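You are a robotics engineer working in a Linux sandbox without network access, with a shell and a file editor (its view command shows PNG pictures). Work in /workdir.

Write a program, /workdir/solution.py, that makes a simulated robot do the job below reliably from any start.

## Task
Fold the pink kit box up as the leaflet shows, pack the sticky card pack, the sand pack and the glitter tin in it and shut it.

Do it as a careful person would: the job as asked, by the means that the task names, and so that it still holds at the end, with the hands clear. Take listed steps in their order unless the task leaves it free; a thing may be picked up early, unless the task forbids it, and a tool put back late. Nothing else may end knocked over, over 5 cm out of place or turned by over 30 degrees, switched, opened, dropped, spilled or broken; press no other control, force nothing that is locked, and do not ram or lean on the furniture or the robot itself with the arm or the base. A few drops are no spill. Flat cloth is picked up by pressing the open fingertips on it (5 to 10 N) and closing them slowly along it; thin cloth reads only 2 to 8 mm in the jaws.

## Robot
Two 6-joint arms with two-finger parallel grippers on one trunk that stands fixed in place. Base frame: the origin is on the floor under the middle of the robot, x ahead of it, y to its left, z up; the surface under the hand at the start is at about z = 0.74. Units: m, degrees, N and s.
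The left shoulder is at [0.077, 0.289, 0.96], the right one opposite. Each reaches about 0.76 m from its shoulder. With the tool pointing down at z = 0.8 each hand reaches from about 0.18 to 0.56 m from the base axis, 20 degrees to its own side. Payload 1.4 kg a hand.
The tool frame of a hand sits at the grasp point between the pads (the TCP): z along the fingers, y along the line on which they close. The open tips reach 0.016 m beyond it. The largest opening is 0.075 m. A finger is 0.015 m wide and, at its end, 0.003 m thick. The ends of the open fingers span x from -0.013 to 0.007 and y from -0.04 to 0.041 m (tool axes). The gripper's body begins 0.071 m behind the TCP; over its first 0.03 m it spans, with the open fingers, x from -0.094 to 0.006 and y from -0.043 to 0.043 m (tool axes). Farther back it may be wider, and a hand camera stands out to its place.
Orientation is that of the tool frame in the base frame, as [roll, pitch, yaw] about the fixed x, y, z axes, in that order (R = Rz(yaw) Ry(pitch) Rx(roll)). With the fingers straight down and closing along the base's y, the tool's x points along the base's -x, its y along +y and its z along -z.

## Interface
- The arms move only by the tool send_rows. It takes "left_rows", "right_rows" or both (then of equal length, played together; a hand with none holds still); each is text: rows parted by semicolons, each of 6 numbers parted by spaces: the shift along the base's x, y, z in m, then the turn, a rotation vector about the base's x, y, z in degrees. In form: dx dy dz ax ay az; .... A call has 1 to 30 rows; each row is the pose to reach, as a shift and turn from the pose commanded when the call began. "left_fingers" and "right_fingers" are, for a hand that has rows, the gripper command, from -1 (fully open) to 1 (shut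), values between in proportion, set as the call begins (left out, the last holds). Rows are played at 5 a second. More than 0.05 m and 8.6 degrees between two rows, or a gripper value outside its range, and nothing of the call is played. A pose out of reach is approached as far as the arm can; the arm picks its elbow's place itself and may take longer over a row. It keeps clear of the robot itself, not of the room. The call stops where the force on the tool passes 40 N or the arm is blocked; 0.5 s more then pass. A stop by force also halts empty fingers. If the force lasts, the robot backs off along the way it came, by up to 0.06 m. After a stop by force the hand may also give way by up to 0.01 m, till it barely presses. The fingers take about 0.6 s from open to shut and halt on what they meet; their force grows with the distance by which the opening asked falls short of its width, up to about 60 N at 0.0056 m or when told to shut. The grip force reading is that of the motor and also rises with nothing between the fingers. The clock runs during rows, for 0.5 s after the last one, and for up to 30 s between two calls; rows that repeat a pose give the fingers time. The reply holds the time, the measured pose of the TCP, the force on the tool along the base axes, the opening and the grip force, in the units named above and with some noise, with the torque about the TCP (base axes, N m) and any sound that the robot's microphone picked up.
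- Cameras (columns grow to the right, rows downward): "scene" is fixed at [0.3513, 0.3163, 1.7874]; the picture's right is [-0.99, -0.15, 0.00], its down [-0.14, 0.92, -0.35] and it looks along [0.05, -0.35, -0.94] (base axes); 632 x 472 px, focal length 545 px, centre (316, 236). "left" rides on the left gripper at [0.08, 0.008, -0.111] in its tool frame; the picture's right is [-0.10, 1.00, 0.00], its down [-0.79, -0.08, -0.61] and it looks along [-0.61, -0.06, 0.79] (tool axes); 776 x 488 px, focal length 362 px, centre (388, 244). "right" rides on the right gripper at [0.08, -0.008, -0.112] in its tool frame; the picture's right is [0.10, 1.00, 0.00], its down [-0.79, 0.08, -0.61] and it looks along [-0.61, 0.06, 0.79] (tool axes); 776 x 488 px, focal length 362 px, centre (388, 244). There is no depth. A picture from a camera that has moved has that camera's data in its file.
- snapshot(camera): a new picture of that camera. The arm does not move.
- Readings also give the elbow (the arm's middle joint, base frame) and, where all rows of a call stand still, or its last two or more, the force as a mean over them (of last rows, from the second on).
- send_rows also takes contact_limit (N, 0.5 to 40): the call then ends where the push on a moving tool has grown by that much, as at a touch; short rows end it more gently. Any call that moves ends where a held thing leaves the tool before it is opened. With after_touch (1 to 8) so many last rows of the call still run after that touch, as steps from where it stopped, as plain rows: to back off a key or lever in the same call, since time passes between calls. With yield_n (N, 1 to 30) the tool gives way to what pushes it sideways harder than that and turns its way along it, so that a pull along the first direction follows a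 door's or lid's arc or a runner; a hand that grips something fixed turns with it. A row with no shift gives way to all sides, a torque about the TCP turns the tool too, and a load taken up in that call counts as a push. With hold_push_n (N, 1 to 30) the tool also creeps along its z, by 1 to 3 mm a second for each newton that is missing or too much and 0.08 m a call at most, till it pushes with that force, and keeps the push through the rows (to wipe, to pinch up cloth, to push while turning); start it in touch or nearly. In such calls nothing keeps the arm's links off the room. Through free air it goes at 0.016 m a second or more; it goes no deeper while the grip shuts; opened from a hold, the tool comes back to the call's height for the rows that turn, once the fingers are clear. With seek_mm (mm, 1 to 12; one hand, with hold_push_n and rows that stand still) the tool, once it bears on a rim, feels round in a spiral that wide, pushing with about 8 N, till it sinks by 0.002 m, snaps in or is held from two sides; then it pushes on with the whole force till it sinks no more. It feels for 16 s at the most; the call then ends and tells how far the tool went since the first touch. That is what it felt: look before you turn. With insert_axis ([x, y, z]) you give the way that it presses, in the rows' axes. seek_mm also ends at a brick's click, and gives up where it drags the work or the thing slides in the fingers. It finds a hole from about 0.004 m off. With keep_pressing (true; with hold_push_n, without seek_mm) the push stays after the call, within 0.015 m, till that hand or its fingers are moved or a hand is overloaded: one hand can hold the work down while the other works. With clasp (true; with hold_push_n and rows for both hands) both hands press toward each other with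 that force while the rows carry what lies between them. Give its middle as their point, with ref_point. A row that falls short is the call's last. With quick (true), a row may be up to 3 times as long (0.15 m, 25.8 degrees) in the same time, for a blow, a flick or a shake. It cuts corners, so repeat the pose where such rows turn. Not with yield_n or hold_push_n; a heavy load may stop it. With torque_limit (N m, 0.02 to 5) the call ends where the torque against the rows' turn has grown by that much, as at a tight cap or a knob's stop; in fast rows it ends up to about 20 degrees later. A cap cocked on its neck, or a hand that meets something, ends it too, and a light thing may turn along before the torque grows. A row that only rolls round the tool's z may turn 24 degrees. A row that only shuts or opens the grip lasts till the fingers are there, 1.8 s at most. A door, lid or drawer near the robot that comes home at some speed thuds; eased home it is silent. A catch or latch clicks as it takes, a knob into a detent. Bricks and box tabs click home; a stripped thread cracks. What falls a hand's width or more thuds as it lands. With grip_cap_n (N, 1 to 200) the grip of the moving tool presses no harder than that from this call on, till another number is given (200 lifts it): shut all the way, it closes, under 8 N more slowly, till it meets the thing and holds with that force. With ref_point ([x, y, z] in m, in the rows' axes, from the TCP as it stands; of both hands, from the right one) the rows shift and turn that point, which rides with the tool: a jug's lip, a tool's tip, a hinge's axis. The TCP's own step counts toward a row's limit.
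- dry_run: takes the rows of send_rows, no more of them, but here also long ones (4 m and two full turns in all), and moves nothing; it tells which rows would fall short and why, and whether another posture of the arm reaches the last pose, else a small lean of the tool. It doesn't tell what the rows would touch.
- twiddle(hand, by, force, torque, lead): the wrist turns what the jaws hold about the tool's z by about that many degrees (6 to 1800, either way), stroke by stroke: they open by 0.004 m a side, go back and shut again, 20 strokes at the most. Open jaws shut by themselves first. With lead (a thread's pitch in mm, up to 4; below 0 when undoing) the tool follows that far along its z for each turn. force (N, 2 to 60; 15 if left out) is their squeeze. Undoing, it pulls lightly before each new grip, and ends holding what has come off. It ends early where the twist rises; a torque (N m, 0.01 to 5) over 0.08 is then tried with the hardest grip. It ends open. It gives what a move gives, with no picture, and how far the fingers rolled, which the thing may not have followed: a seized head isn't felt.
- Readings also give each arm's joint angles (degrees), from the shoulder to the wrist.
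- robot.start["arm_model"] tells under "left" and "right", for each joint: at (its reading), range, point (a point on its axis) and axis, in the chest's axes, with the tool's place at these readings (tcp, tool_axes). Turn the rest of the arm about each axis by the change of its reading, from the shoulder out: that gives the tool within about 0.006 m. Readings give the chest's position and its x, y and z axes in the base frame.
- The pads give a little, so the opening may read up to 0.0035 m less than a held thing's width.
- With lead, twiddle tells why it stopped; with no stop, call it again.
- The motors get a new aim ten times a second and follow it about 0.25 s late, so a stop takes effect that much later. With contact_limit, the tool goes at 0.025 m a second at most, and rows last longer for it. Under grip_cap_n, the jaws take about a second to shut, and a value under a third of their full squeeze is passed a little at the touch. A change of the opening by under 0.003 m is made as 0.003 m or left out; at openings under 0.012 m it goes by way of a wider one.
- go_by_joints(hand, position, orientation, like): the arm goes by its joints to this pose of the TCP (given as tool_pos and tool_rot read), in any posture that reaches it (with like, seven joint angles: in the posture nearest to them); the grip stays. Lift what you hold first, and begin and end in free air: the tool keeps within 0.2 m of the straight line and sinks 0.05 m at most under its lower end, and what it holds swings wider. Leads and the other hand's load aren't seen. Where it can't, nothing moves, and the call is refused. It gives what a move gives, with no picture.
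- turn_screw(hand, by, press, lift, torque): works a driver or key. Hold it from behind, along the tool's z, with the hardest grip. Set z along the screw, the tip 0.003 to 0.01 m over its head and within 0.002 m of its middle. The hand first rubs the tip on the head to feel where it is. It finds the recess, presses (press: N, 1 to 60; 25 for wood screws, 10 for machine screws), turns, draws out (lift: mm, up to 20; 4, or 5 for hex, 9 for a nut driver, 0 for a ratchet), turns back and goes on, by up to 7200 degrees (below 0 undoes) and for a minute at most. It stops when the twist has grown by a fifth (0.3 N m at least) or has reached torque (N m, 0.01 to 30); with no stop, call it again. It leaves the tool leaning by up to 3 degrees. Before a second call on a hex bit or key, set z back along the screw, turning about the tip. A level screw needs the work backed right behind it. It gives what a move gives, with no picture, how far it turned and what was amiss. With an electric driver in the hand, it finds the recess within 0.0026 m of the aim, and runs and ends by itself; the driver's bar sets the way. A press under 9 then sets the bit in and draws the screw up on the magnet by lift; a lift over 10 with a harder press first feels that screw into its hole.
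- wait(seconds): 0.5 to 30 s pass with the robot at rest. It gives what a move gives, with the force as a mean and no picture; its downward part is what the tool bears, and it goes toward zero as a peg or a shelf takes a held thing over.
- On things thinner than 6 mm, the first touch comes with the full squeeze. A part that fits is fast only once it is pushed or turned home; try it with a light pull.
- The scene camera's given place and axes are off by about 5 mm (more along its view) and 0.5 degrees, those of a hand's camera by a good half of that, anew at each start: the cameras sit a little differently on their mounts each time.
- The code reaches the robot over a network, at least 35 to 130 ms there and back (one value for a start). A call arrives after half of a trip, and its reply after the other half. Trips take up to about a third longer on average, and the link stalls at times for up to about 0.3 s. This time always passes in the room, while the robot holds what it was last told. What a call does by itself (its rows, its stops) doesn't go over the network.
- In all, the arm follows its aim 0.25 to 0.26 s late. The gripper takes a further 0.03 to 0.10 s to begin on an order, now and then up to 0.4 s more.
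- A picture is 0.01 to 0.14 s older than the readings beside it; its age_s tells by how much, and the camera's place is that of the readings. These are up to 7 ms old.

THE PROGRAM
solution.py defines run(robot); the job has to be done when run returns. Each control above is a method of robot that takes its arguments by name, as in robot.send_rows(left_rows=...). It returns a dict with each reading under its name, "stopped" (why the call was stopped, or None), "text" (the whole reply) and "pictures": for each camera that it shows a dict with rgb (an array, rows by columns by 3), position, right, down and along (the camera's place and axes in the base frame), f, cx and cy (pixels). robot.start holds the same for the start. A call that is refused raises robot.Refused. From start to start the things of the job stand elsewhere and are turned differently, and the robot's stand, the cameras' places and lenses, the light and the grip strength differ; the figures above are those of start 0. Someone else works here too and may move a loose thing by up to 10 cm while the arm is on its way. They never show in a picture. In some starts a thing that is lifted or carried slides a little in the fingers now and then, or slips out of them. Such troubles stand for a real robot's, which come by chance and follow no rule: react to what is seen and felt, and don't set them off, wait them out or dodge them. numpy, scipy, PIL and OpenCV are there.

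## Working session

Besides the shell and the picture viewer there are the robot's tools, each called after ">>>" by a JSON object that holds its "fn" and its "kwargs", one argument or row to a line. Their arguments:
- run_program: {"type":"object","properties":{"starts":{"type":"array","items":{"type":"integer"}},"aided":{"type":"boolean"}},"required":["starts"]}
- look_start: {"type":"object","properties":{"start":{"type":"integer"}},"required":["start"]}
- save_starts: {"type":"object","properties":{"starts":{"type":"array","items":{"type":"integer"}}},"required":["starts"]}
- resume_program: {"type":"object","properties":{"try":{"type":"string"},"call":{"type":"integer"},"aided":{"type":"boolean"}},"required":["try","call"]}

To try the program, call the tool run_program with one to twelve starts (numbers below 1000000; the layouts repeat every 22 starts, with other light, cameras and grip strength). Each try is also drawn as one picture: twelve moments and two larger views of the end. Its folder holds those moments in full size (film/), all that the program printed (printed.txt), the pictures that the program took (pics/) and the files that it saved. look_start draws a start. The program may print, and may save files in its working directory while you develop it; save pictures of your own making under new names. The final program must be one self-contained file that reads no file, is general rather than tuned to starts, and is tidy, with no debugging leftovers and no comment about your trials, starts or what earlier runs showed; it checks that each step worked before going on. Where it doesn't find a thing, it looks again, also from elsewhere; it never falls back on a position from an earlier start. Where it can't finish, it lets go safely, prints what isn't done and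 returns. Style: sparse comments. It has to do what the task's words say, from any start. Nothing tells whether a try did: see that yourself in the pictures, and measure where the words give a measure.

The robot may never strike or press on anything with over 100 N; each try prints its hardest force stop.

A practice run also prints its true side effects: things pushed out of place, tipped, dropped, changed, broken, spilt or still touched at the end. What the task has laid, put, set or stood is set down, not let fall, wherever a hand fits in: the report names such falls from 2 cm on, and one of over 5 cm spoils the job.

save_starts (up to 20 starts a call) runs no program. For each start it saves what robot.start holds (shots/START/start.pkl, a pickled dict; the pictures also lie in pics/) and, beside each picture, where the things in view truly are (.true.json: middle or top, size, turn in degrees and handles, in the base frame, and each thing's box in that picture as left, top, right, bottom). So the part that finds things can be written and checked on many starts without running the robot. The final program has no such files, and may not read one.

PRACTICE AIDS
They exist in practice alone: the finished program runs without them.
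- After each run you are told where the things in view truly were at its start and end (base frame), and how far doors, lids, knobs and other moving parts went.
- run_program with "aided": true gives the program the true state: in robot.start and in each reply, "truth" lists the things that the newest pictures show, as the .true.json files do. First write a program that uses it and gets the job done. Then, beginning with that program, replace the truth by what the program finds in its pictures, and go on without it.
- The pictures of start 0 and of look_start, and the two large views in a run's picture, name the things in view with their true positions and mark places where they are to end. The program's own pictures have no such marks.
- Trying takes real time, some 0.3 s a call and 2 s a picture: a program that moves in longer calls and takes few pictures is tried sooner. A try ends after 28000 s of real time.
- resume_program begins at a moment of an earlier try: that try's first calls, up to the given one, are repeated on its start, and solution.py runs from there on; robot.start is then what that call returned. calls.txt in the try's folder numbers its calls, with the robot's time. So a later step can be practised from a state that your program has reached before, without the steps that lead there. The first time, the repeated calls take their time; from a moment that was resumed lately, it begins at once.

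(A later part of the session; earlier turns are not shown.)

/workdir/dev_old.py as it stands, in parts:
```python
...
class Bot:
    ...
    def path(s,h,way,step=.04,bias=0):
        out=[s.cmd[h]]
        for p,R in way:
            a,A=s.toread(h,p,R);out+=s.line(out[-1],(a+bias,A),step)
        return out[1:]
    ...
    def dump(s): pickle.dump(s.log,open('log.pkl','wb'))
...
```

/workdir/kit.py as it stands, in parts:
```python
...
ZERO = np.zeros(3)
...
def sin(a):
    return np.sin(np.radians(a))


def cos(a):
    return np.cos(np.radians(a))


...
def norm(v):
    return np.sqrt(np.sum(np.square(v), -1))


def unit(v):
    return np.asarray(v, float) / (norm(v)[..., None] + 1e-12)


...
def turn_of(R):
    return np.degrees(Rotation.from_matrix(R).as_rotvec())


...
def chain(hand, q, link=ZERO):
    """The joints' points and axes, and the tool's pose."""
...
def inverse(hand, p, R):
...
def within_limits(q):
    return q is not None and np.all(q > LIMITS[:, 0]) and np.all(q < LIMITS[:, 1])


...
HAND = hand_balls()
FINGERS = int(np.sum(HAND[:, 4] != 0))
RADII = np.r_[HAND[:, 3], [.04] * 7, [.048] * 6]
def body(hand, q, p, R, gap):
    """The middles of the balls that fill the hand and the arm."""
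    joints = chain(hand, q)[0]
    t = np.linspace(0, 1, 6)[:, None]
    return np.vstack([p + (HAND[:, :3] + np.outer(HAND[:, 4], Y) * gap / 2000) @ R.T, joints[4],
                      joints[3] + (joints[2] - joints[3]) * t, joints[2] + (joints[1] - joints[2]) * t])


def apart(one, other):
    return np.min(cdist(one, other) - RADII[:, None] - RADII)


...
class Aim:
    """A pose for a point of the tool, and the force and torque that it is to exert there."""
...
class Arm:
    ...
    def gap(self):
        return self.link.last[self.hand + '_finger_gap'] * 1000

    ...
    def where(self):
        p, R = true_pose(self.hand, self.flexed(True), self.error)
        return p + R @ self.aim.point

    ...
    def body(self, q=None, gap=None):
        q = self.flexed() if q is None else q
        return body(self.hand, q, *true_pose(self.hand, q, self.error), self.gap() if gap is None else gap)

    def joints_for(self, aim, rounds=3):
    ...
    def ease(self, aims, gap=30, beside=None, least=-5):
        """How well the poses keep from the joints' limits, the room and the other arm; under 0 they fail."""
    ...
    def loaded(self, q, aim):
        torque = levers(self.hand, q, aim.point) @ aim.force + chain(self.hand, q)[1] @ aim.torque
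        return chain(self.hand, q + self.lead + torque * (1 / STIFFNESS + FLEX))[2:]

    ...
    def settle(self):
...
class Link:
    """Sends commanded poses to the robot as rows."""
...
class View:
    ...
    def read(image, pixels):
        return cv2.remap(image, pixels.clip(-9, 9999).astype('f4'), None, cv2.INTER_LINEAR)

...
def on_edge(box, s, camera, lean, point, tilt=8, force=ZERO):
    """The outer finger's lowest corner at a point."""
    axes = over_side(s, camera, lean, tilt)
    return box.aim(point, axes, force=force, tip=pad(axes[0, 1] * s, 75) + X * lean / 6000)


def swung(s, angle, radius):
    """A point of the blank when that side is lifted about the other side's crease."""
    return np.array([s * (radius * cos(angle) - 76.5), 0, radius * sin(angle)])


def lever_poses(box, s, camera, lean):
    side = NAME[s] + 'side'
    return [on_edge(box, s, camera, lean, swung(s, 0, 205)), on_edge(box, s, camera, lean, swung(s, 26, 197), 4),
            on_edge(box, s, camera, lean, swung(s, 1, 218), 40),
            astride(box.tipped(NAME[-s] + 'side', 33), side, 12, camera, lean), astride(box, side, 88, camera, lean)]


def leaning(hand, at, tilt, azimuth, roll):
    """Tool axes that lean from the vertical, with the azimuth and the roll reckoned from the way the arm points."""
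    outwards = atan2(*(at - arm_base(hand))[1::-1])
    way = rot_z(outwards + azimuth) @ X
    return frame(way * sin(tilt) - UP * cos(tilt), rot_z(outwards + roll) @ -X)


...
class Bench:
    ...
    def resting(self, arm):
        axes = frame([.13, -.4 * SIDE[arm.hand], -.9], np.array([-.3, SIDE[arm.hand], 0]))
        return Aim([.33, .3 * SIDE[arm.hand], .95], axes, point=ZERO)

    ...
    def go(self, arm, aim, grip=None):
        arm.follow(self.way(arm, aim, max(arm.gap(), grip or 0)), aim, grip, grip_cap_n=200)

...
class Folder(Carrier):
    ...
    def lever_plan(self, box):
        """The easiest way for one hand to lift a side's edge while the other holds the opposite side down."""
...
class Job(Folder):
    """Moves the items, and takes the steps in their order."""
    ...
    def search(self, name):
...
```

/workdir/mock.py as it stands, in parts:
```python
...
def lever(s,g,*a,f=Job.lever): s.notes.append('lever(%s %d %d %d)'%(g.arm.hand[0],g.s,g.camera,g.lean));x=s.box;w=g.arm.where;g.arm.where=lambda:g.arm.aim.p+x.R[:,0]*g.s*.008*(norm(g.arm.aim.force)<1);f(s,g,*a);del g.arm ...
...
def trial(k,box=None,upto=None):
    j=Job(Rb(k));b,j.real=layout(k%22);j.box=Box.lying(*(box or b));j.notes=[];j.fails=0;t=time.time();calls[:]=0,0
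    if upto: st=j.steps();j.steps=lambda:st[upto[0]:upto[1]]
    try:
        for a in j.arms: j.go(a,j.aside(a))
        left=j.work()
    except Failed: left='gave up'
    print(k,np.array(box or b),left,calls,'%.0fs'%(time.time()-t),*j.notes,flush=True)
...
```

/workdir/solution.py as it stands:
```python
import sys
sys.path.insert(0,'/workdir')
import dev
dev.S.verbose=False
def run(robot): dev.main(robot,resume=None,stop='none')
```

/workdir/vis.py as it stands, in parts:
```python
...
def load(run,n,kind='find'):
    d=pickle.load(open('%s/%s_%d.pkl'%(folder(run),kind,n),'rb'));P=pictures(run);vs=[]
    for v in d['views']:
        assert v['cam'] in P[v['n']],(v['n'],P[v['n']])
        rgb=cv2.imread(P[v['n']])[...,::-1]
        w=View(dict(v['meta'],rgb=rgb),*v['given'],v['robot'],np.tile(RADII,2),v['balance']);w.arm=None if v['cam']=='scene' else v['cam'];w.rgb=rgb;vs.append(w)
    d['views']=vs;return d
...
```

View /workdir/runs/072_start10/film.png

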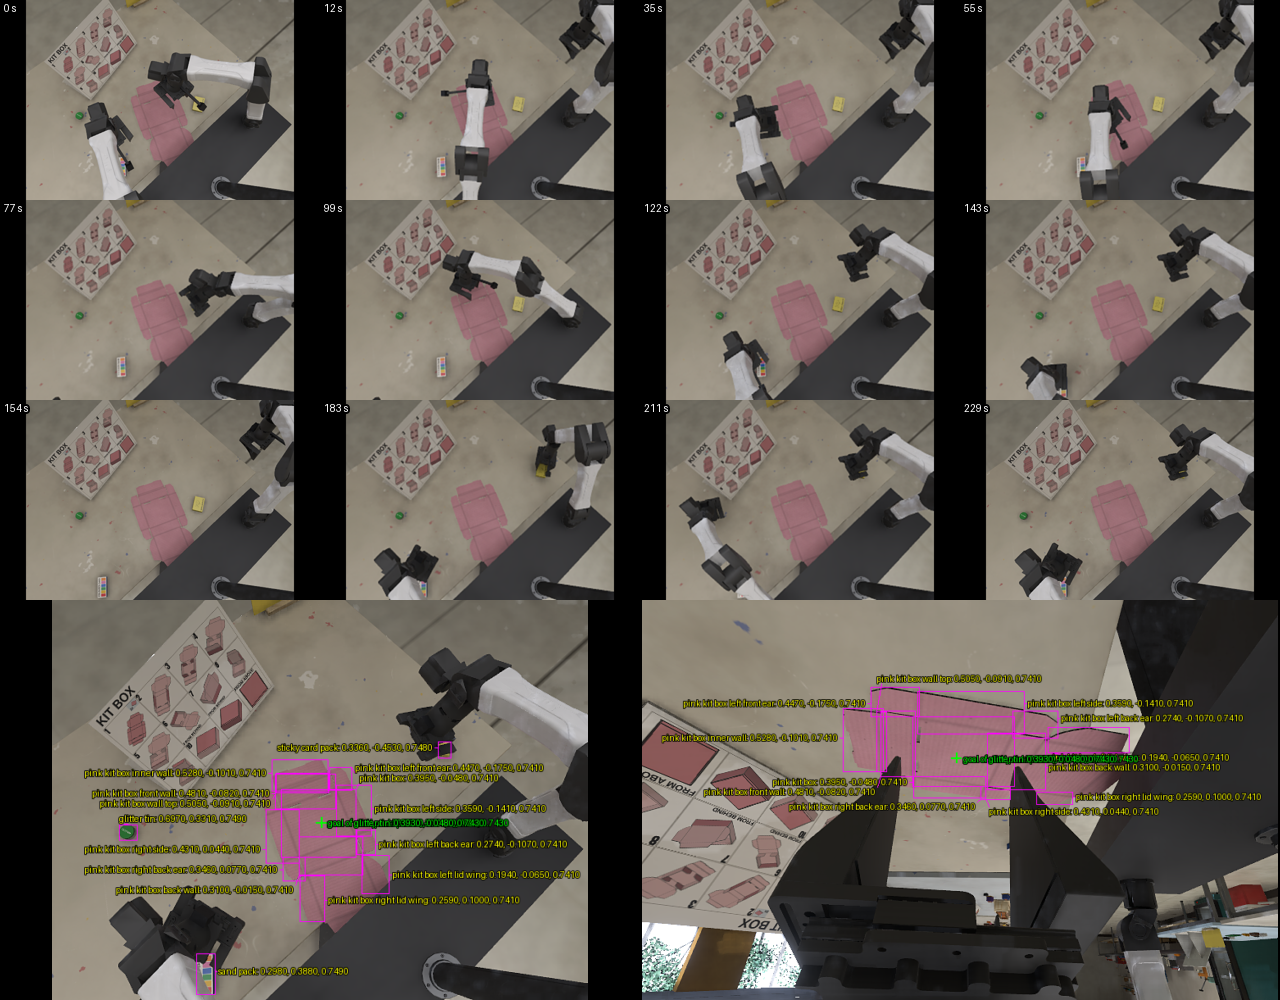

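```bash
cd /workdir && grep SHORT runs/072_start0/out.txt runs/072_start17/out.txt | cut -c230-900; cat > tmp/t5.py <<'E'
import sys;sys.path.insert(0,'/workdir')
from mock import *
j,d=pickle.load(open('/workdir/runs/072_start17/state_221.pkl' if 0 else __import__('glob').glob('/workdir/runs/072_start17/state_22*.pkl')[0],'rb'))
e,plan=j.lever_plan(j.box);g=plan[0];print(e,g,plan[1])
for p in lever_poses(j.box,g.s,g.camera,g.lean): print(p.p,g.arm.joints_for(p),g.arm.ease([p]))
for ang in (0,7,12,20,26):
    s=g.s;along, across = np.array([s * cos(ang), 0, sin(ang)]), np.array([-s * sin(ang), 0, cos(ang)])
    aim=on_edge(j.box,s,g.camera,g.lean,swung(s,ang,197),np.interp(ang, [12, 26], [8, 4]),across * min(1, ang / 20) - along * 8)
    q=g.arm.joints_for(aim);print(ang,q,inverse('right',*g.arm.loaded(q,aim)))
E
python3 tmp/t5.py
```

```text
reach, approached as far as the arm can: row 8 (row 8: the arm would meet the other arm; short by 0.009 m and 0.0 degrees)
out of reach, approached as far as the arm can: row 8 (row 8: the arm would meet the other arm; short by 0.004 m and 0.0 degrees)
of reach, approached as far as the arm can: row 8 (row 8: the arm would meet the other arm; short by 0.006 m and 0.0 degrees)
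4.715704088872684 Grip(arm=<kit.Arm object at 0x7fe937899f90>, s=1, camera=-1, lean=25, along=0) [-93.   -0.    1.2]
[ 0.5  -0.16  0.74] [ 16.99  42.08  98.55  20.02  69.29 -40.1 ] 34.6502397204619
[ 0.47 -0.15  0.83] [ 21.48  27.08 101.56  28.29  73.57 -36.47] 24.392308836978437
[ 0.51 -0.17  0.75] [  6.86  72.83  42.72  75.01  46.77 -51.77] 11.578484118450476
[ 0.45 -0.13  0.84] [  9.18  58.93  56.63  77.44  42.94 -49.84] 9.049200958913787
[ 0.45 -0.14  0.76] [ 20.36  35.03 107.06  14.15  74.76 -38.13] 20.99639581528128
0 [ 17.85  41.12 100.36  18.83  69.5  -39.2 ] [ 18.55  41.3  100.85  22.68  65.39 -37.04]
7 [ 17.98  37.9   99.48  22.88  69.54 -39.07] [ 18.67  38.1  100.    26.85  65.43 -36.86]
12 [ 18.26  35.58  98.96  25.62  69.61 -38.77] [ 18.96  35.8   99.48  29.65  65.52 -36.53]
20 [ 19.91  30.71 100.43  27.18  71.79 -37.61] [ 20.6   30.96 100.98  31.21  67.67 -35.33]
26 [ 21.48  27.08 101.56  28.29  73.57 -36.47] [ 22.14  27.37 102.13  32.29  69.48 -34.17]
```

```bash
cd /workdir && cat > tmp/t6.py <<'E'
import sys;sys.path.insert(0,'/workdir')
import mock
from mock import *
def nominal(a,pose):
    q=inverse(a.hand,*pose);return body(a.hand,q,*pose,a.gap())
worst={}
def play(self,paths,grips=None,holding=False,f=mock.play,**o):
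    who=[x for x in traceback.extract_stack() if x.filename.endswith('kit.py') and x.name not in('move','follow','together','settle','grip','go','land','reach')][-1]
    n=max(map(len,paths.values()))
    for k in range(n):
        P=[nominal(a,paths[a][min(k,len(paths[a])-1)] if a in paths else a.command) for a in self.arms]
        D=cdist(*P)-RADII[:,None]-RADII;i,j=np.unravel_index(D.argmin(),D.shape)
        if D.min()<worst.get(who.name,(9,))[0]: worst[who.name]=(D.min(),who.lineno,k,*[(HAND[m,:4]*1000).round() if m<len(HAND) else m-len(HAND) for m in(i,j)])
    f(self,paths,grips)
Link.play=play
if len(sys.argv)>1:
    j,d=pickle.load(open(__import__('glob').glob('/workdir/runs/072_start17/state_22*.pkl')[0],'rb'));j.notes=[]
    j.lever(*j.lever_plan(j.box)[1])
else: trial(2)
for k,v in worst.items(): print(k,'%.0f'%(v[0]*1000),*v[1:])
E
python3 tmp/t6.py 1; python3 tmp/t6.py
```

```text
lever 3 1578 13 [-79.  10. -86.  18.] [-5.  2. 12.  4.]
rest 118 1216 0 [-79.  30. -86.  18.] [-28.   6. -19.   6.]Traceback (most recent call last):
  File "/workdir/tmp/t6.py", line 19, in <module>
    else: trial(2)
          ~~~~~^^^
  File "/workdir/mock.py", line 49, in trial
    for a in j.arms: j.go(a,j.aside(a))
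                     ~~~~^^^^^^^^^^^^^^
  File "/workdir/kit.py", line 1211, in go
    arm.follow(self.way(arm, aim, max(arm.gap(), grip or 0)), aim, grip, grip_cap_n=200)
    ~~~~~~~~~~^^^^^^^^^^^^^^^^^^^^^^^^^^^^^^^^^^^^^^^^^^^^^^^^^^^^^^^^^^^^^^^^^^^^^^^^^^
  File "/workdir/kit.py", line 380, in follow
    self.link.play({self: poses}, {self: grip}, **options)
    ~~~~~~~~~~~~~~^^^^^^^^^^^^^^^^^^^^^^^^^^^^^^^^^^^^^^^^
  File "/workdir/tmp/t6.py", line 8, in play
    who=[x for x in traceback.extract_stack() if x.filename.endswith('kit.py') and x.name not in('move','follow','together','settle','grip','go','land','reach')][-1]
        ~~~~~~~~~~~~~~~~~~~~~~~~~~~~~~~~~~~~~~~~~~~~~~~~~~~~~~~~~~~~~~~~~~~~~~~~~~~~~~~~~~~~~~~~~~~~~~~~~~~~~~~~~~~~~~~~~~~~~~~~~~~~~~~~~~~~~~~~~~~~~~~~~~~~~~~~~^^^^
IndexError: list index out of range
```

```bash
cd /workdir && cat > tmp/selfcol.py <<'E'
import sys,pickle
sys.path.insert(0,'/workdir')
from kit import *
def run(robot):
    j=Job(robot);L,R=j.arms;rng=np.random.default_rng(1);out=[]
    j.go(R,j.resting(R))
    def nominal(a,pose,g): 
        q=inverse(a.hand,*pose);return None if not within_limits(q) else body(a.hand,q,*pose,g)
    for at,t,az,roll,g in (((.42,.0,.87),0,0,0,0),((.42,.03,.87),30,-90,60,75),((.42,.0,.87),20,0,-80,0),((.42,-.02,.87),36,45,0,0)):
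        at=np.array(at);j.go(L,Aim(at,leaning('left',at,t,az,roll),point=ZERO),g);L.settle();A=nominal(L,L.command,g);n=0
        while n<45:
            end=at+rng.uniform([-.1,-.12,-.05],[.1,.05,.1]);ax=leaning('right',end,rng.uniform(0,50),rng.uniform(-30,150),rng.uniform(-90,90));way=unit(rng.normal(size=3)*.5+[0,-1,.2])
            B=[nominal(R,(end+way*d,ax),75) for d in np.arange(24,-1,-1)*.008]
            if any(b is None for b in B): continue
            gaps=[apart(A,b) for b in B]
            if gaps[0]<.07 or gaps[-1]>-.01: continue
            p0,R0=R.command
            rows='; '.join('%.5f %.5f %.5f %.3f %.3f %.3f'%(*(end+way*d-p0),*turn_of(ax@R0.T)) for d in np.arange(24,-1,-1)*.008)
            r=robot.dry_run(right_rows=rows);n+=1
            out.append((L.command,g,end,way,ax,gaps,r['text']))
    pickle.dump(out,open('selfcol.pkl','wb'))
E
cp tmp/selfcol.py solution.py
```

```text
(no output)
```

>>> {"fn": "run_program", "kwargs": {
  "starts": [2],
  "aided": true
}}

```text
start 2: the program crashed; ended at 4 s after 1 calls; force stops 0; side effects: none; picture: runs/073_start2/film.png
truly, at the start (base frame, m): pink kit box middle [0.457, 0.055, 0.741], turned -57.0 degrees; sticky card pack middle [0.555, -0.267, 0.748], turned -3.0 degrees; pink kit box inside top [0.458, 0.056, 0.743], turned -57.0 degrees; sand pack middle [0.287, 0.194, 0.749], turned 179.0 degrees; glitter tin middle [0.408, 0.306, 0.749], turned -127.0 degrees; pink kit box inner wall middle [0.336, -0.022, 0.741], turned to 0.0 degrees (shut 90.0, open 0.0); pink kit box wall top middle [0.358, -0.008, 0.741], turned to -0.0 degrees (shut 90.0, open 0.0); pink kit box right front ear middle [0.431, -0.079, 0.741], turned to -0.0 degrees (shut 90.0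, open 0.0); pink kit box front wall middle [0.38, 0.006, 0.741], turned to -0.0 degrees (shut 90.0, open 0.0); pink kit box left front ear middle [0.324, 0.088, 0.741], turned to -0.0 degrees (shut 90.0, open 0.0); pink kit box left side middle [0.403, 0.139, 0.741], turned to -0.0 degrees (shut 90.0, open 0.0); pink kit box right side middle [0.511, -0.028, 0.741], turned to -0.0 degrees (shut 90.0, open 0.0); pink kit box left back ear middle [0.48, 0.188, 0.741], turned to 0.0 degrees (shut 90.0, open 0.0); pink kit box back wall middle [0.534, 0.105, 0.741], turned to -0.0 degrees (shut 90.0, open 0.0); pink kit box right back ear middle [0.587, 0.021, 0.741], turned to 0.0 degrees (shut 90.0, open 0.0); pink kit box left lid wing middle [0.561, 0.228, 0.741], turned to 0.0 degrees (shut 90.0, open 0.0)
truly, at the end (base frame, m): pink kit box middle [0.457, 0.055, 0.741], turned -57.0 degrees; sticky card pack middle [0.555, -0.267, 0.748], turned -3.0 degrees; pink kit box inside top [0.458, 0.056, 0.743], turned -57.0 degrees; sand pack middle [0.287, 0.194, 0.749], turned 179.0 degrees; glitter tin middle [0.408, 0.306, 0.749], turned -127.0 degrees; pink kit box left front ear middle [0.324, 0.088, 0.741], turned to -0.0 degrees (shut 90.0, open 0.0); pink kit box left side middle [0.403, 0.139, 0.741], turned to -0.0 degrees (shut 90.0, open 0.0); pink kit box front wall middle [0.38, 0.006, 0.741], turned to -0.0 degrees (shut 90.0, open 0.0); pink kit box wall top middle [0.358, -0.008, 0.741], turned to -0.0 degrees (shut 90.0, open 0.0); pink kit box left back ear middle [0.48, 0.188, 0.741], turned to 0.0 degrees (shut 90.0, open 0.0); pink kit box inner wall middle [0.336, -0.022, 0.741], turned to 0.0 degrees (shut 90.0, open 0.0); pink kit box right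 front ear middle [0.431, -0.079, 0.741], turned to -0.0 degrees (shut 90.0, open 0.0); pink kit box back wall middle [0.534, 0.105, 0.741], turned to -0.0 degrees (shut 90.0, open 0.0); pink kit box left lid wing middle [0.561, 0.228, 0.741], turned to 0.0 degrees (shut 90.0, open 0.0); pink kit box right side middle [0.511, -0.028, 0.741], turned to -0.0 degrees (shut 90.0, open 0.0); pink kit box lid middle [0.607, 0.152, 0.741], turned to 0.0 degrees (shut 90.0, open 0.0)
truly, parts that move: pink kit box inner wall turns from 90 (shut) to 0 (open) degrees: 0 at the start, 0 to 0 on the way, 0 at the end; pink kit box wall top turns from 90 (shut) to 0 (open) degrees: -0 at the start, -0 to -0 on the way, -0 at the end; pink kit box right front ear turns from 90 (shut) to 0 (open) degrees: -0 at the start, -0 to -0 on the way, -0 at the end; pink kit box front wall turns from 90 (shut) to 0 (open) degrees: -0 at the start, -0 to -0 on the way, -0 at the end; pink kit box left front ear turns from 90 (shut) to 0 (open) degrees: -0 at the start, -0 to -0 on the way, -0 at the end; pink kit box left side turns from 90 (shut) to 0 (open) degrees: -0 at the start, -0 to -0 on the way, -0 at the end; pink kit box right side turns from 90 (shut) to 0 (open) degrees: -0 at the start, -0 to -0 on the way, -0 at the end; pink kit box left back ear turns from 90 (shut) to 0 (open) degrees: 0 at the start, 0 to 0 on the way, 0 at the end
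Traceback (most recent call last):
  File "solution.py", line 10, in run
    at=np.array(at);j.go(L,Aim(at,leaning('left',at,t,az,roll),point=ZERO),g);L.settle();A=nominal(L,L.command,g);n=0
                    ~~~~^^^^^^^^^^^^^^^^^^^^^^^^^^^^^^^^^^^^^^^^^^^^^^^^^^^^^
  File "/workdir/kit.py", line 1211, in go
    arm.follow(self.way(arm, aim, max(arm.gap(), grip or 0)), aim, grip, grip_cap_n=200)
               ~~~~~~~~^^^^^^^^^^^^^^^^^^^^^^^^^^^^^^^^^^^^^
  File "/workdir/kit.py", line 1178, in way
    beside, ends = self.other(arm).body(), [arm.wanted, arm.solve(aim)]
                                                        ~~~~~~~~~^^^^^
  File "/workdir/kit.py", line 310, in solve
    raise Failed('a pose is out of the %s hand\'s reach' % self.hand)
kit.Failed: a pose is out of the left hand's reach
```

```bash
cd /workdir && python3 - <<'E'
import pickle,glob
o=pickle.load(open(sorted(glob.glob('runs/*/selfcol.pkl'))[-1],'rb'))
for x in o[:4]: print(x[-1][:700],'\n')
E
```

```text
Traceback (most recent call last):
  File "<stdin>", line 2, in <module>
IndexError: list index out of range
```

```bash
cd /workdir && python3 - <<'E'
p='tmp/selfcol.py';s=open(p).read()
s=s.replace("""    for at,t,az,roll,g in (((.42,.0,.87),0,0,0,0),((.42,.03,.87),30,-90,60,75),((.42,.0,.87),20,0,-80,0),((.42,-.02,.87),36,45,0,0)):
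        at=np.array(at);""","""    for g,roll in ((0,0),(75,60),(0,-70),(75,0),(0,100),(30,-30)):
        while True:
            at=rng.uniform([.38,-.03,.8],[.46,.05,.84]);t=rng.uniform(0,40);az=rng.uniform(-100,60)
            if L.ease([Aim(at,leaning('left',at,t,az,roll),point=ZERO)])>8: break
        """).replace("while n<45","while n<40").replace("[-.1,-.12,-.05],[.1,.05,.1]","[-.1,-.12,-.03],[.1,.08,.14]")
open(p,'w').write(s)
E
cp tmp/selfcol.py solution.py
```

```text
(no output)
```

>>> {"fn": "run_program", "kwargs": {
  "starts": [2],
  "aided": true
}}

```text
start 2: the program ran to its end; ended at 54 s after 256 calls; force stops 0; side effects: none; picture: runs/074_start2/film.png
truly, at the start (base frame, m): pink kit box middle [0.457, 0.055, 0.741], turned -57.0 degrees; sticky card pack middle [0.555, -0.267, 0.748], turned -3.0 degrees; pink kit box inside top [0.458, 0.056, 0.743], turned -57.0 degrees; sand pack middle [0.287, 0.194, 0.749], turned 179.0 degrees; glitter tin middle [0.408, 0.306, 0.749], turned -127.0 degrees; pink kit box inner wall middle [0.336, -0.022, 0.741], turned to 0.0 degrees (shut 90.0, open 0.0); pink kit box wall top middle [0.358, -0.008, 0.741], turned to -0.0 degrees (shut 90.0, open 0.0); pink kit box right front ear middle [0.431, -0.079, 0.741], turned to -0.0 degrees (shut 90.0, open 0.0); pink kit box front wall middle [0.38, 0.006, 0.741], turned to -0.0 degrees (shut 90.0, open 0.0); pink kit box left front ear middle [0.324, 0.088, 0.741], turned to -0.0 degrees (shut 90.0, open 0.0); pink kit box left side middle [0.403, 0.139, 0.741], turned to -0.0 degrees (shut 90.0, open 0.0); pink kit box right side middle [0.511, -0.028, 0.741], turned to -0.0 degrees (shut 90.0, open 0.0); pink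 kit box left back ear middle [0.48, 0.188, 0.741], turned to 0.0 degrees (shut 90.0, open 0.0); pink kit box back wall middle [0.534, 0.105, 0.741], turned to -0.0 degrees (shut 90.0, open 0.0); pink kit box right back ear middle [0.587, 0.021, 0.741], turned to 0.0 degrees (shut 90.0, open 0.0); pink kit box left lid wing middle [0.561, 0.228, 0.741], turned to 0.0 degrees (shut 90.0, open 0.0)
truly, at the end (base frame, m): pink kit box middle [0.457, 0.055, 0.741], turned -57.0 degrees; sticky card pack middle [0.555, -0.267, 0.748], turned -3.0 degrees; pink kit box inside top [0.458, 0.056, 0.743], turned -57.0 degrees; sand pack middle [0.287, 0.194, 0.749], turned 179.0 degrees; glitter tin middle [0.408, 0.306, 0.749], turned -127.0 degrees; pink kit box front wall middle [0.38, 0.006, 0.741], turned to -0.0 degrees (shut 90.0, open 0.0); pink kit box wall top middle [0.358, -0.008, 0.741], turned to -0.0 degrees (shut 90.0, open 0.0); pink kit box inner wall middle [0.336, -0.022, 0.741], turned to 0.0 degrees (shut 90.0, open 0.0); pink kit box right front ear middle [0.431, -0.079, 0.741], turned to -0.0 degrees (shut 90.0, open 0.0); pink kit box right side middle [0.511, -0.028, 0.741], turned to -0.0 degrees (shut 90.0, open 0.0); pink kit box left front ear middle [0.324, 0.088, 0.741], turned to -0.0 degrees (shut 90.0, open 0.0); pink kit box left side middle [0.403, 0.139, 0.741], turned to -0.0 degrees (shut 90.0, open 0.0); pink kit box back wall middle [0.534, 0.105, 0.741], turned to -0.0 degrees (shut 90.0, open 0.0); pink kit box right back ear middle [0.587, 0.021, 0.741], turned to 0.0 degrees (shut 90.0, open 0.0); pink kit box left back ear middle [0.48, 0.188, 0.741], turned to 0.0 degrees (shut 90.0, open 0.0); pink kit box lid middle [0.607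, 0.152, 0.741], turned to 0.0 degrees (shut 90.0, open 0.0)
truly, parts that move: pink kit box inner wall turns from 90 (shut) to 0 (open) degrees: 0 at the start, 0 to 0 on the way, 0 at the end; pink kit box wall top turns from 90 (shut) to 0 (open) degrees: -0 at the start, -0 to -0 on the way, -0 at the end; pink kit box right front ear turns from 90 (shut) to 0 (open) degrees: -0 at the start, -0 to -0 on the way, -0 at the end; pink kit box front wall turns from 90 (shut) to 0 (open) degrees: -0 at the start, -0 to -0 on the way, -0 at the end; pink kit box left front ear turns from 90 (shut) to 0 (open) degrees: -0 at the start, -0 to -0 on the way, -0 at the end; pink kit box left side turns from 90 (shut) to 0 (open) degrees: -0 at the start, -0 to -0 on the way, -0 at the end; pink kit box right side turns from 90 (shut) to 0 (open) degrees: -0 at the start, -0 to -0 on the way, -0 at the end; pink kit box left back ear turns from 90 (shut) to 0 (open) degrees: 0 at the start, 0 to 0 on the way, 0 at the end
```

```bash
cd /workdir && python3 - <<'E'
import pickle,glob
o=pickle.load(open(sorted(glob.glob('runs/*/selfcol.pkl'))[-1],'rb'))
for x in o[:3]: print(x[-1][:600],'\n')
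E
```

```text
every row is in reach 

every row is in reach 

right hand would fall short: row 20, 21, 22, 23, 24, 25 (row 20: the arm would meet the other arm; short by 0.007 m and 0.0 degrees; no clear posture reaches the last pose from here) 
```

```bash
cd /workdir && cat > tmp/t7.py <<'E'
import sys,pickle,glob;sys.path.insert(0,'/workdir')
from kit import *
from collections import defaultdict
o=pickle.load(open(sorted(glob.glob('runs/*/selfcol.pkl'))[-1],'rb'))
def nominal(h,pose,g): return body(h,inverse(h,*pose),*pose,g)
def part(m):
    if m>=len(HAND): return 'wrist' if m==len(HAND) else 'fore' if m<len(HAND)+7 else 'upper'
    if m<FINGERS: return 'tip' if HAND[m,2]>-.02 else 'finger'
    return 'rail' if m<FINGERS+16 else 'motor' if m<FINGERS+19 else 'cam' if m==len(HAND)-1 else 'stalk'
res=defaultdict(list);data=[]
for Lc,g,end,way,ax,gaps,text in o:
    m=re.search(r'row (\d+): ([^;]*); short by ([\d.]+)',text);A=nominal('left',Lc,g)
    if m and 'other arm' not in m.group(2): print(m.group(2));continue
    d=(25-int(m.group(1)))*.008+float(m.group(3)) if m else 0
    if m and m.group(1)=='1': continue
    B=nominal('right',(end+way*d,ax),75);D=cdist(A,B)-RADII[:,None]-RADII;i,j=np.unravel_index(D.argmin(),D.shape)
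    res[tuple(sorted((part(i),part(j))))].append('%d%s'%(D.min()*1000,'' if m else '*'));data.append((Lc,g,(end+way*d,ax),bool(m)))
for k,v in sorted(res.items()): print(k,*sorted(v,key=lambda s:-int(s.strip('*'))))
pickle.dump(data,open('tmp/selfcol_data.pkl','wb'))
E
python3 tmp/t7.py
```

```text
the arm would meet the robot's body
the arm would meet the robot's body
the arm would meet the robot's body
the arm would meet the robot's body
the arm would meet the robot's body
the arm would meet the robot's body
the arm would meet the robot's body
('cam', 'cam') 54 -8 -19 -39* -46*
('cam', 'finger') 17 13 7 5 3 -9 -11 -11 -11* -12* -14 -19* -20*
('cam', 'fore') 20 -4
('cam', 'motor') 38 -9 -13 -15 -18* -26 -27* -29 -29 -30* -37* -40
('cam', 'rail') 16 12 -11 -13* -17* -19* -21 -25* -26* -29* -30* -31* -32* -32* -34* -34* -36* -37
('cam', 'stalk') -13* -26 -28*
('cam', 'tip') 14 -8 -11* -12* -14* -15* -20* -27
('cam', 'wrist') 24 -14 -17 -29
('finger', 'finger') 19 17 13 4 0 0 -1 -3 -8 -9 -12 -13* -16 -18* -19 -22
('finger', 'fore') 32 25
('finger', 'motor') 63 50 14 -31
('finger', 'rail') 71 69 47 35 32 21 20 19 18 13 12 5 4 3 1 -3 -5 -6 -8 -8 -9 -10 -10 -11* -11 -13 -15 -16* -16 -17 -18* -19 -19* -21* -21 -21* -22* -22 -22* -22* -23* -24 -26 -26* -26
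('finger', 'stalk') 13 -7 -14
('finger', 'tip') 21 16 -4 -8 -10 -10 -11*
('finger', 'wrist') 46 14 13
('fore', 'rail') 63 53 52 39 33 33 32 27 22 12 10 10 5
('motor', 'rail') 14 10
('motor', 'tip') 7 -9
('rail', 'rail') 36 30 20 17 1 -1 -6 -8 -10 -10 -11 -11* -13 -13 -14 -17 -18 -20* -22* -23* -25 -26 -26* -27 -28 -31* -31
('rail', 'tip') 70 50 49 48 43 35 31 28 26 24 21 16 15 12 9 8 7 6 3 -4 -10* -13 -14 -16 -16 -19
('rail', 'wrist') 49 48 28 26 22 18 17 11 5
('stalk', 'tip') -9
('tip', 'wrist') 58 55 49 42 14 9 9 0
```

```bash
cd /workdir && cat > tmp/t8.py <<'E'
import sys,pickle,glob;sys.path.insert(0,'/workdir')
from kit import *
from scipy.optimize import least_squares
np.set_printoptions(precision=1,suppress=True,linewidth=250)
data=pickle.load(open('tmp/selfcol_data.pkl','rb'))
def geo(h,pose):
    P,A,p,R=chain(h,inverse(h,*pose));return P,p,R
G=[[geo('left',d[0]) for d in data],[geo('right',d[2]) for d in data]];hit=np.array([d[3] for d in data])
G=[[np.array(c) for c in zip(*g)] for g in G]
t=np.linspace(0,1,12)[None,:,None]
def balls(g,x,K):
    P,p,R=g;pts=[];rad=[]
    for k in range(K):
        a,b,r=x[5*k:5*k+2],x[5*k+2:5*k+4],x[5*k+4]
        A=p+R@np.array([a[0],0,a[1]])/1000;B=p+R@np.array([b[0],0,b[1]])/1000
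        pts.append(A[:,None]+(B-A)[:,None]*t);rad+= [r]*12
    for (i,j),r in zip(((2,3),(3,4),(1,2)),x[5*K:]):
        pts.append(P[:,i,None]+(P[:,j]-P[:,i])[:,None]*t);rad+=[r]*12
    return np.concatenate(pts,1)*1000,np.array(rad)
def dist(x,K):
    (A,r),(B,_)=[balls(g,x,K) for g in G]
    return (np.linalg.norm(A[:,:,None]-B[:,None],axis=-1)-r[:,None]-r).min((1,2))
def res(x,K):
    d=dist(x,K);return np.where(hit,d,np.minimum(d,0))
rng=np.random.default_rng(0)
for K in (1,2,2,2,3):
    x0=np.r_[np.concatenate([[[0,0,-10,-80,35],[-44,-80,-44,-160,50],[0,-100,60,-120,20]][k]+rng.normal(size=5)*10 for k in range(K)]),50,50,50]
    s=least_squares(res,x0,args=(K,),loss='soft_l1',f_scale=2,max_nfev=40,diff_step=1e-3);r=res(s.x,K);print(K,s.x,np.sqrt(np.mean(r**2)).round(1),np.percentile(r,[0,5,25,75,95,100]),flush=True)
E
timeout 550 python3 tmp/t8.py
```

```text
1 [-30.7 -29.   13.2 -81.3  26.8  54.8  71.6  50. ] 20.3 [-35.3 -17.4  -5.6   9.6  48.2  76.6]
2 [  33.3   35.2   93.5    3.    13.5  -50.2  -47.8  -90.3 -173.4   25.9   63.1   70.8   50. ] 18.3 [-54.  -18.1  -4.5   5.8  44.7  72.2]
2 [  39.8   -5.4  -17.4  -76.8   21.4  -37.9  -74.7  -83.7 -178.2   42.2   59.6   70.    50. ] 18.7 [-44.  -22.4  -6.2   7.5  40.7  69.7]
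2 [ -10.2  -51.2  -22.5  -87.5   40.5  -41.1 -118.6  -65.7 -183.    57.8   60.    69.1   50. ] 19.7 [-56.3 -20.6  -6.4  10.   42.9  72.4]
3 [ -27.8  -35.1   -6.6  -69.1   30.6  -42.1 -105.7  -30.4 -156.7   49.6   -3.7  -87.5  107.9 -127.3  -25.5   47.3   71.1   50. ] 18.9 [-33.  -16.4  -6.    7.4  44.2  68.9]
```

```bash
cd /workdir && cat > tmp/t9.py <<'E'
import sys,pickle,glob;sys.path.insert(0,'/workdir')
from kit import *
np.set_printoptions(precision=0,suppress=True,linewidth=250)
o=pickle.load(open(sorted(glob.glob('runs/*/selfcol.pkl'))[-1],'rb'))
def nominal(h,pose,g): return body(h,inverse(h,*pose),*pose,g)
out=[]
for n,(Lc,g,end,way,ax,gaps,text) in enumerate(o):
    m=re.search(r'row (\d+): ([^;]*); short by ([\d.]+) m and ([\d.]+)',text)
    if not m or 'other arm' not in m.group(2) or m.group(1)=='1': continue
    d=(25-int(m.group(1)))*.008+float(m.group(3));p=end+way*d
    gap=apart(nominal('left',Lc,g),nominal('right',(p,ax),75))
    PL,PR=chain('left',inverse('left',*Lc))[0],chain('right',inverse('right',p,ax))[0]
    def seg(a,b): return a+(b-a)*np.linspace(0,1,30)[:,None]
    def S(P,p): return [seg(P[1],P[2]),seg(P[2],P[3]),seg(P[3],P[4]),seg(P[4],p)]
    D=np.array([[cdist(a,b).min() for b in S(PR,p)] for a in S(PL,Lc[0])])*1000
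    out.append((gap,n//40,m.group(1),m.group(3),m.group(4),D[1:,1:].ravel()))
for x in sorted(out,key=lambda x:-x[0])[::4]: print('%.0f'%(x[0]*1000),*x[1:])
E
python3 tmp/t9.py
```

```text
71 2 7 0.011 0.0 [233. 228. 224. 233. 220. 193. 253. 220. 193.]
64 2 7 0.011 0.0 [237. 186. 180. 237. 186. 180. 280. 218. 181.]
53 1 7 0.01 0.0 [219. 180. 172. 219. 180. 163. 262. 206. 155.]
50 3 7 0.005 0.0 [162. 180. 223. 143. 147. 173. 143. 147. 162.]
48 3 13 0.004 0.0 [208. 179. 178. 208. 178. 167. 237. 186. 167.]
43 2 13 0.003 0.0 [258. 209. 149. 258. 209. 107. 287. 225. 107.]
36 5 16 0.01 0.0 [205. 180. 178. 205. 180. 163. 238. 192. 161.]
33 5 14 0.006 0.0 [200. 200. 218. 192. 183. 184. 192. 166. 151.]
30 2 15 0.006 0.0 [167. 168. 192. 145. 141. 146. 145. 141. 143.]
27 5 18 0.008 0.0 [232. 192. 181. 232. 191. 155. 256. 201. 145.]
24 5 10 0.009 0.0 [239. 209. 183. 239. 209. 149. 272. 224. 138.]
22 2 10 0.011 0.0 [234. 209. 165. 234. 208. 115. 259. 214. 113.]
20 0 17 0.009 0.0 [171. 171. 194. 170. 170. 173. 172. 134. 115.]
18 3 10 0.004 0.0 [181. 146. 146. 181. 142. 136. 207. 149. 136.]
17 5 15 0.003 0.0 [156. 156. 181. 154. 154. 156. 162. 152. 150.]
16 0 19 0.01 0.0 [231. 177. 137. 248. 183. 108. 288. 215.  83.]
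15 3 14 0.004 0.0 [186. 144. 140. 186. 144. 128. 227. 166. 128.]
13 1 17 0.011 0.0 [238. 181. 148. 242. 182. 118. 274. 204. 100.]
13 3 13 0.006 0.0 [207. 150. 131. 207. 150. 124. 260. 192. 124.]
11 2 12 0.011 0.0 [186. 140. 136. 186. 140. 129. 231. 167. 129.]
9 2 12 0.006 0.0 [246. 203. 135. 246. 203.  93. 281. 224.  93.]
8 5 21 0.008 0.0 [177. 139. 136. 177. 139. 131. 225. 168. 123.]
6 5 20 0.008 0.0 [170. 147. 147. 175. 147. 137. 210. 159.  99.]
4 3 16 0.009 0.0 [159. 158. 169. 155. 135. 134. 159. 135. 134.]
2 0 17 0.009 0.0 [205. 175. 173. 205. 168. 143. 221. 162.  97.]
-1 3 17 0.01 0.0 [170. 177. 214. 144. 144. 158. 144. 144.  72.]
-3 1 22 0.004 0.0 [135. 132. 139. 135. 122. 122. 157. 122. 122.]
-6 5 15 0.01 0.0 [163. 159. 162. 163. 154. 147. 186. 155. 132.]
-8 5 20 0.006 0.0 [156. 156. 179. 147. 138. 136. 149. 135.  71.]
-9 0 20 0.012 0.0 [129. 128. 139. 129. 128. 130. 157. 124.  93.]
-9 3 17 0.009 0.0 [158. 176. 217. 142. 146. 167. 142. 146. 138.]
-10 1 25 0.01 0.0 [163. 152. 152. 163. 139. 137. 181. 139. 106.]
-11 2 21 0.006 0.0 [143. 147. 148. 143. 137. 132. 173. 138. 128.]
-11 4 18 0.009 0.0 [149. 141. 143. 161. 147. 147. 206. 166. 163.]
-13 5 17 0.009 0.0 [166. 170. 206. 144. 143. 152. 144. 138.  51.]
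-14 5 24 0.004 0.0 [158. 154. 159. 158. 144. 144. 177. 145. 127.]
-14 1 23 0.007 0.0 [157. 156. 165. 156. 142. 135. 168. 139.  90.]
-15 3 21 0.004 0.0 [200. 183. 170. 200. 177. 126. 221. 179. 107.]
-17 5 20 0.009 0.0 [159. 144. 141. 159. 138. 103. 187. 141.  63.]
-18 4 21 0.005 0.0 [151. 153. 180. 146. 141. 143. 149. 133.  78.]
-19 1 24 0.003 0.0 [156. 156. 180. 152. 147. 148. 157. 141.  94.]
-23 0 20 0.005 0.0 [156. 151. 155. 156. 140. 136. 174. 131.  43.]
-27 0 20 0.008 0.0 [156. 154. 160. 156. 143. 134. 172. 136.  52.]
-28 0 23 0.01 0.0 [149. 137. 138. 149. 126. 124. 171. 115.  57.]
-29 3 22 0.006 0.0 [154. 146. 148. 154. 138. 137. 173. 140. 137.]
-37 1 18 0.007 0.0 [141. 140. 154. 141. 140. 141. 164. 140. 120.]
```

```bash
cd /workdir && cat > tmp/t8.py <<'E'
import sys,pickle,glob;sys.path.insert(0,'/workdir')
from kit import *
from scipy.optimize import least_squares
np.set_printoptions(precision=0,suppress=True,linewidth=250)
data=pickle.load(open('tmp/selfcol_data.pkl','rb'))
def geo(h,pose):
    P,A,p,R=chain(h,inverse(h,*pose));return P*1000,p*1000,R,A
G=[[geo('left',d[0]) for d in data],[geo('right',d[2]) for d in data]];hit=np.array([d[3] for d in data])
G=[[np.array(c) for c in zip(*g)] for g in G]
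t=np.linspace(0,1,7)[None,:,None]
def balls(g,x,K,s):
    P,p,R,A=g;S=x[:4*K].reshape(K,4)
    pts=[p[:,None]+np.einsum('nij,kj->nki',R,S[:,:3]*[1,s,1])];rad=list(S[:,3])
    pts.append(P[:,3,None]+(P[:,2]-P[:,3])[:,None]*t);rad+=[x[-3]]*7
    pts.append(P[:,4,None]+(P[:,3]-P[:,4])[:,None]*t[:,::3]+s*A[:,4,None]*x[-1]);rad+=[x[-2]]*3
    return np.concatenate(pts,1),np.array(rad)
def dist(x,K):
    (A,r),(B,_)=[balls(g,x,K,s) for g,s in zip(G,(1,M))]
    return (np.linalg.norm(A[:,:,None]-B[:,None],axis=-1)-r[:,None]-r).min((1,2))
def res(x,K):
    d=dist(x,K);return np.where(hit,d,np.minimum(d,0))
rng=np.random.default_rng(int(sys.argv[1]));bestx=None;K=7
for M in (1,-1):
  top=(1e9,None)
  for it in range(30):
    if top[1] is None or it<4: x0=np.r_[np.c_[rng.uniform([-100,-50,-180],[30,50,0],(K,3)),rng.uniform(20,45,K)].ravel(),50,50,0]
    else:
        x0=top[1].copy();k=rng.integers(K);x0[4*k:4*k+4]=rng.uniform([-150,-110,-220,15],[80,110,40,60])
    s=least_squares(res,x0,args=(K,),loss='soft_l1',f_scale=3,max_nfev=20)
    if s.cost<top[0]: top=(s.cost,s.x)
  r=res(top[1],K);print(M,top[1][:4*K].reshape(K,4).round().tolist(),top[1][-3:],np.sqrt(np.mean(r**2)).round(1),np.percentile(r,[0,5,25,75,95,100]),flush=True)
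E
timeout 550 python3 tmp/t8.py 0 & timeout 550 python3 tmp/t8.py 1; wait
```

```text
1 [[-47.0, -0.0, -166.0, 39.0], [17.0, -45.0, -73.0, 23.0], [-161.0, -0.0, -160.0, -12.0], [-72.0, 62.0, -62.0, 16.0], [67.0, 50.0, -53.0, 18.0], [-86.0, -50.0, -62.0, 15.0], [-119.0, -20.0, -127.0, 11.0]] [51. 35. 66.] 6.8 [-29. -13.  -2.   3.  12.  21.]
1 [[-75.0, 61.0, -65.0, 15.0], [-78.0, -51.0, -59.0, 17.0], [-53.0, -5.0, -163.0, 37.0], [79.0, -5.0, -133.0, 14.0], [-159.0, 37.0, -193.0, -7.0], [-1.0, 53.0, -56.0, 12.0], [-92.0, -164.0, -157.0, -21.0]] [51. 35. 67.] 7.9 [-26. -12.  -2.   2.  15.  41.]
-1 [[-55.0, -68.0, -42.0, 6.0], [-6.0, -37.0, 3.0, 15.0], [-87.0, -48.0, -68.0, 13.0], [-2.0, -74.0, -64.0, 1.0], [-79.0, 56.0, -52.0, 15.0], [-196.0, 34.0, 70.0, -145.0], [67.0, -39.0, -62.0, 17.0]] [49. 33. 69.] 5.8 [-24. -11.  -2.   2.   9.  24.]
-1 [[-31.0, -68.0, -34.0, 4.0], [-85.0, 56.0, -52.0, 12.0], [31.0, -31.0, -7.0, 10.0], [-48.0, -4.0, -167.0, 31.0], [-79.0, -53.0, -64.0, 17.0], [-67.0, -40.0, -113.0, 6.0], [101.0, 2.0, -128.0, 10.0]] [48. 33. 68.] 5.6 [-23. -10.  -2.   2.   7.  29.]
```

```bash
cd /workdir && cat > tmp/t8.py <<'E'
import sys,pickle,glob;sys.path.insert(0,'/workdir')
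from kit import *
from scipy.optimize import least_squares
np.set_printoptions(precision=0,suppress=True,linewidth=250)
data=pickle.load(open('tmp/selfcol_data.pkl','rb'))
def geo(h,pose,g):
    P,A,p,R=chain(h,inverse(h,*pose));return P*1000,p*1000,R,A,g
G=[[geo('left',d[0],d[1]) for d in data],[geo('right',d[2],75) for d in data]];hit=np.array([d[3] for d in data])
G=[[np.array(c) for c in zip(*g)] for g in G]
t=np.linspace(0,1,7)[None,:,None]
# spheres x,y,z,r ; moves with finger ; mirrored
S0=[((0,2,8,8),1,1),((-10,8,-25,14),1,1),((-5,12,-55,15),1,1),((-65,12,-58,15),1,1),((-80,35,-80,20),0,1),((-8,35,-80,20),0,1),((-44,20,-90,30),0,1),((-44,0,-125,35),0,0),((-44,0,-166,35),0,0),((85,0,-125,14),0,0),((40,0,-128,10),0,0)]
def balls(g,x,s):
    P,p,R,A,gap=g;pts=[];rad=[]
    for k,(_,mv,mir) in enumerate(S0):
        for sg in ((1,-1) if mir else (s,)):
            l=np.tile(x[4*k:4*k+3]*[1,sg,1],(len(p),1));l[:,1]+=mv*sg*gap/2
            pts.append((p+np.einsum('nij,nj->ni',R,l))[:,None]);rad.append(x[4*k+3])
    e=x[4*len(S0):];u=unit(P[:,4]-P[:,3])
    pts.append(P[:,3,None]+(P[:,2]-P[:,3])[:,None]*t);rad+=[e[0]]*7
    for a,b,r in (e[1:4],e[4:7]): pts.append((P[:,4]+u*a+s*A[:,4]*b)[:,None]);rad.append(r)
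    return np.concatenate(pts,1),np.array(rad)
def dist(x):
    (A,r),(B,_)=[balls(g,x,s) for g,s in zip(G,(1,-1))]
    return (np.linalg.norm(A[:,:,None]-B[:,None],axis=-1)-r[:,None]-r).min((1,2))
x0=np.r_[np.ravel([s[0] for s in S0]),48,0,67,33,-50,50,30].astype(float)
def res(x):
    d=dist(x);return np.r_[np.where(hit,d,np.minimum(d,0)),(x-x0)*.1]
s=least_squares(res,x0,loss='soft_l1',f_scale=3,max_nfev=60);r=res(s.x)[:len(hit)]
print(s.x[:4*len(S0)].reshape(-1,4),s.x[4*len(S0):],np.sqrt(np.mean(r**2)).round(1),np.percentile(r,[0,5,25,75,95,100]))
E
timeout 550 python3 tmp/t8.py
```

```text
[[  -2.   18.   -2.    9.]
 [   0.   20.  -45.    3.]
 [ -30.   25.  -65.    4.]
 [ -83.   19.  -52.   11.]
 [ -96.   26.  -87.    3.]
 [  10.   22.  -78.    8.]
 [ -50.   20. -107.    7.]
 [ -42.   -2. -141.   28.]
 [ -50.    4. -160.   38.]
 [  87.   11. -121.   12.]
 [  43.   -1. -127.    4.]] [ 48.   2.  70.  35. -55.  29.  37.] 3.6 [-13.  -6.  -2.   1.   6.  15.]
```

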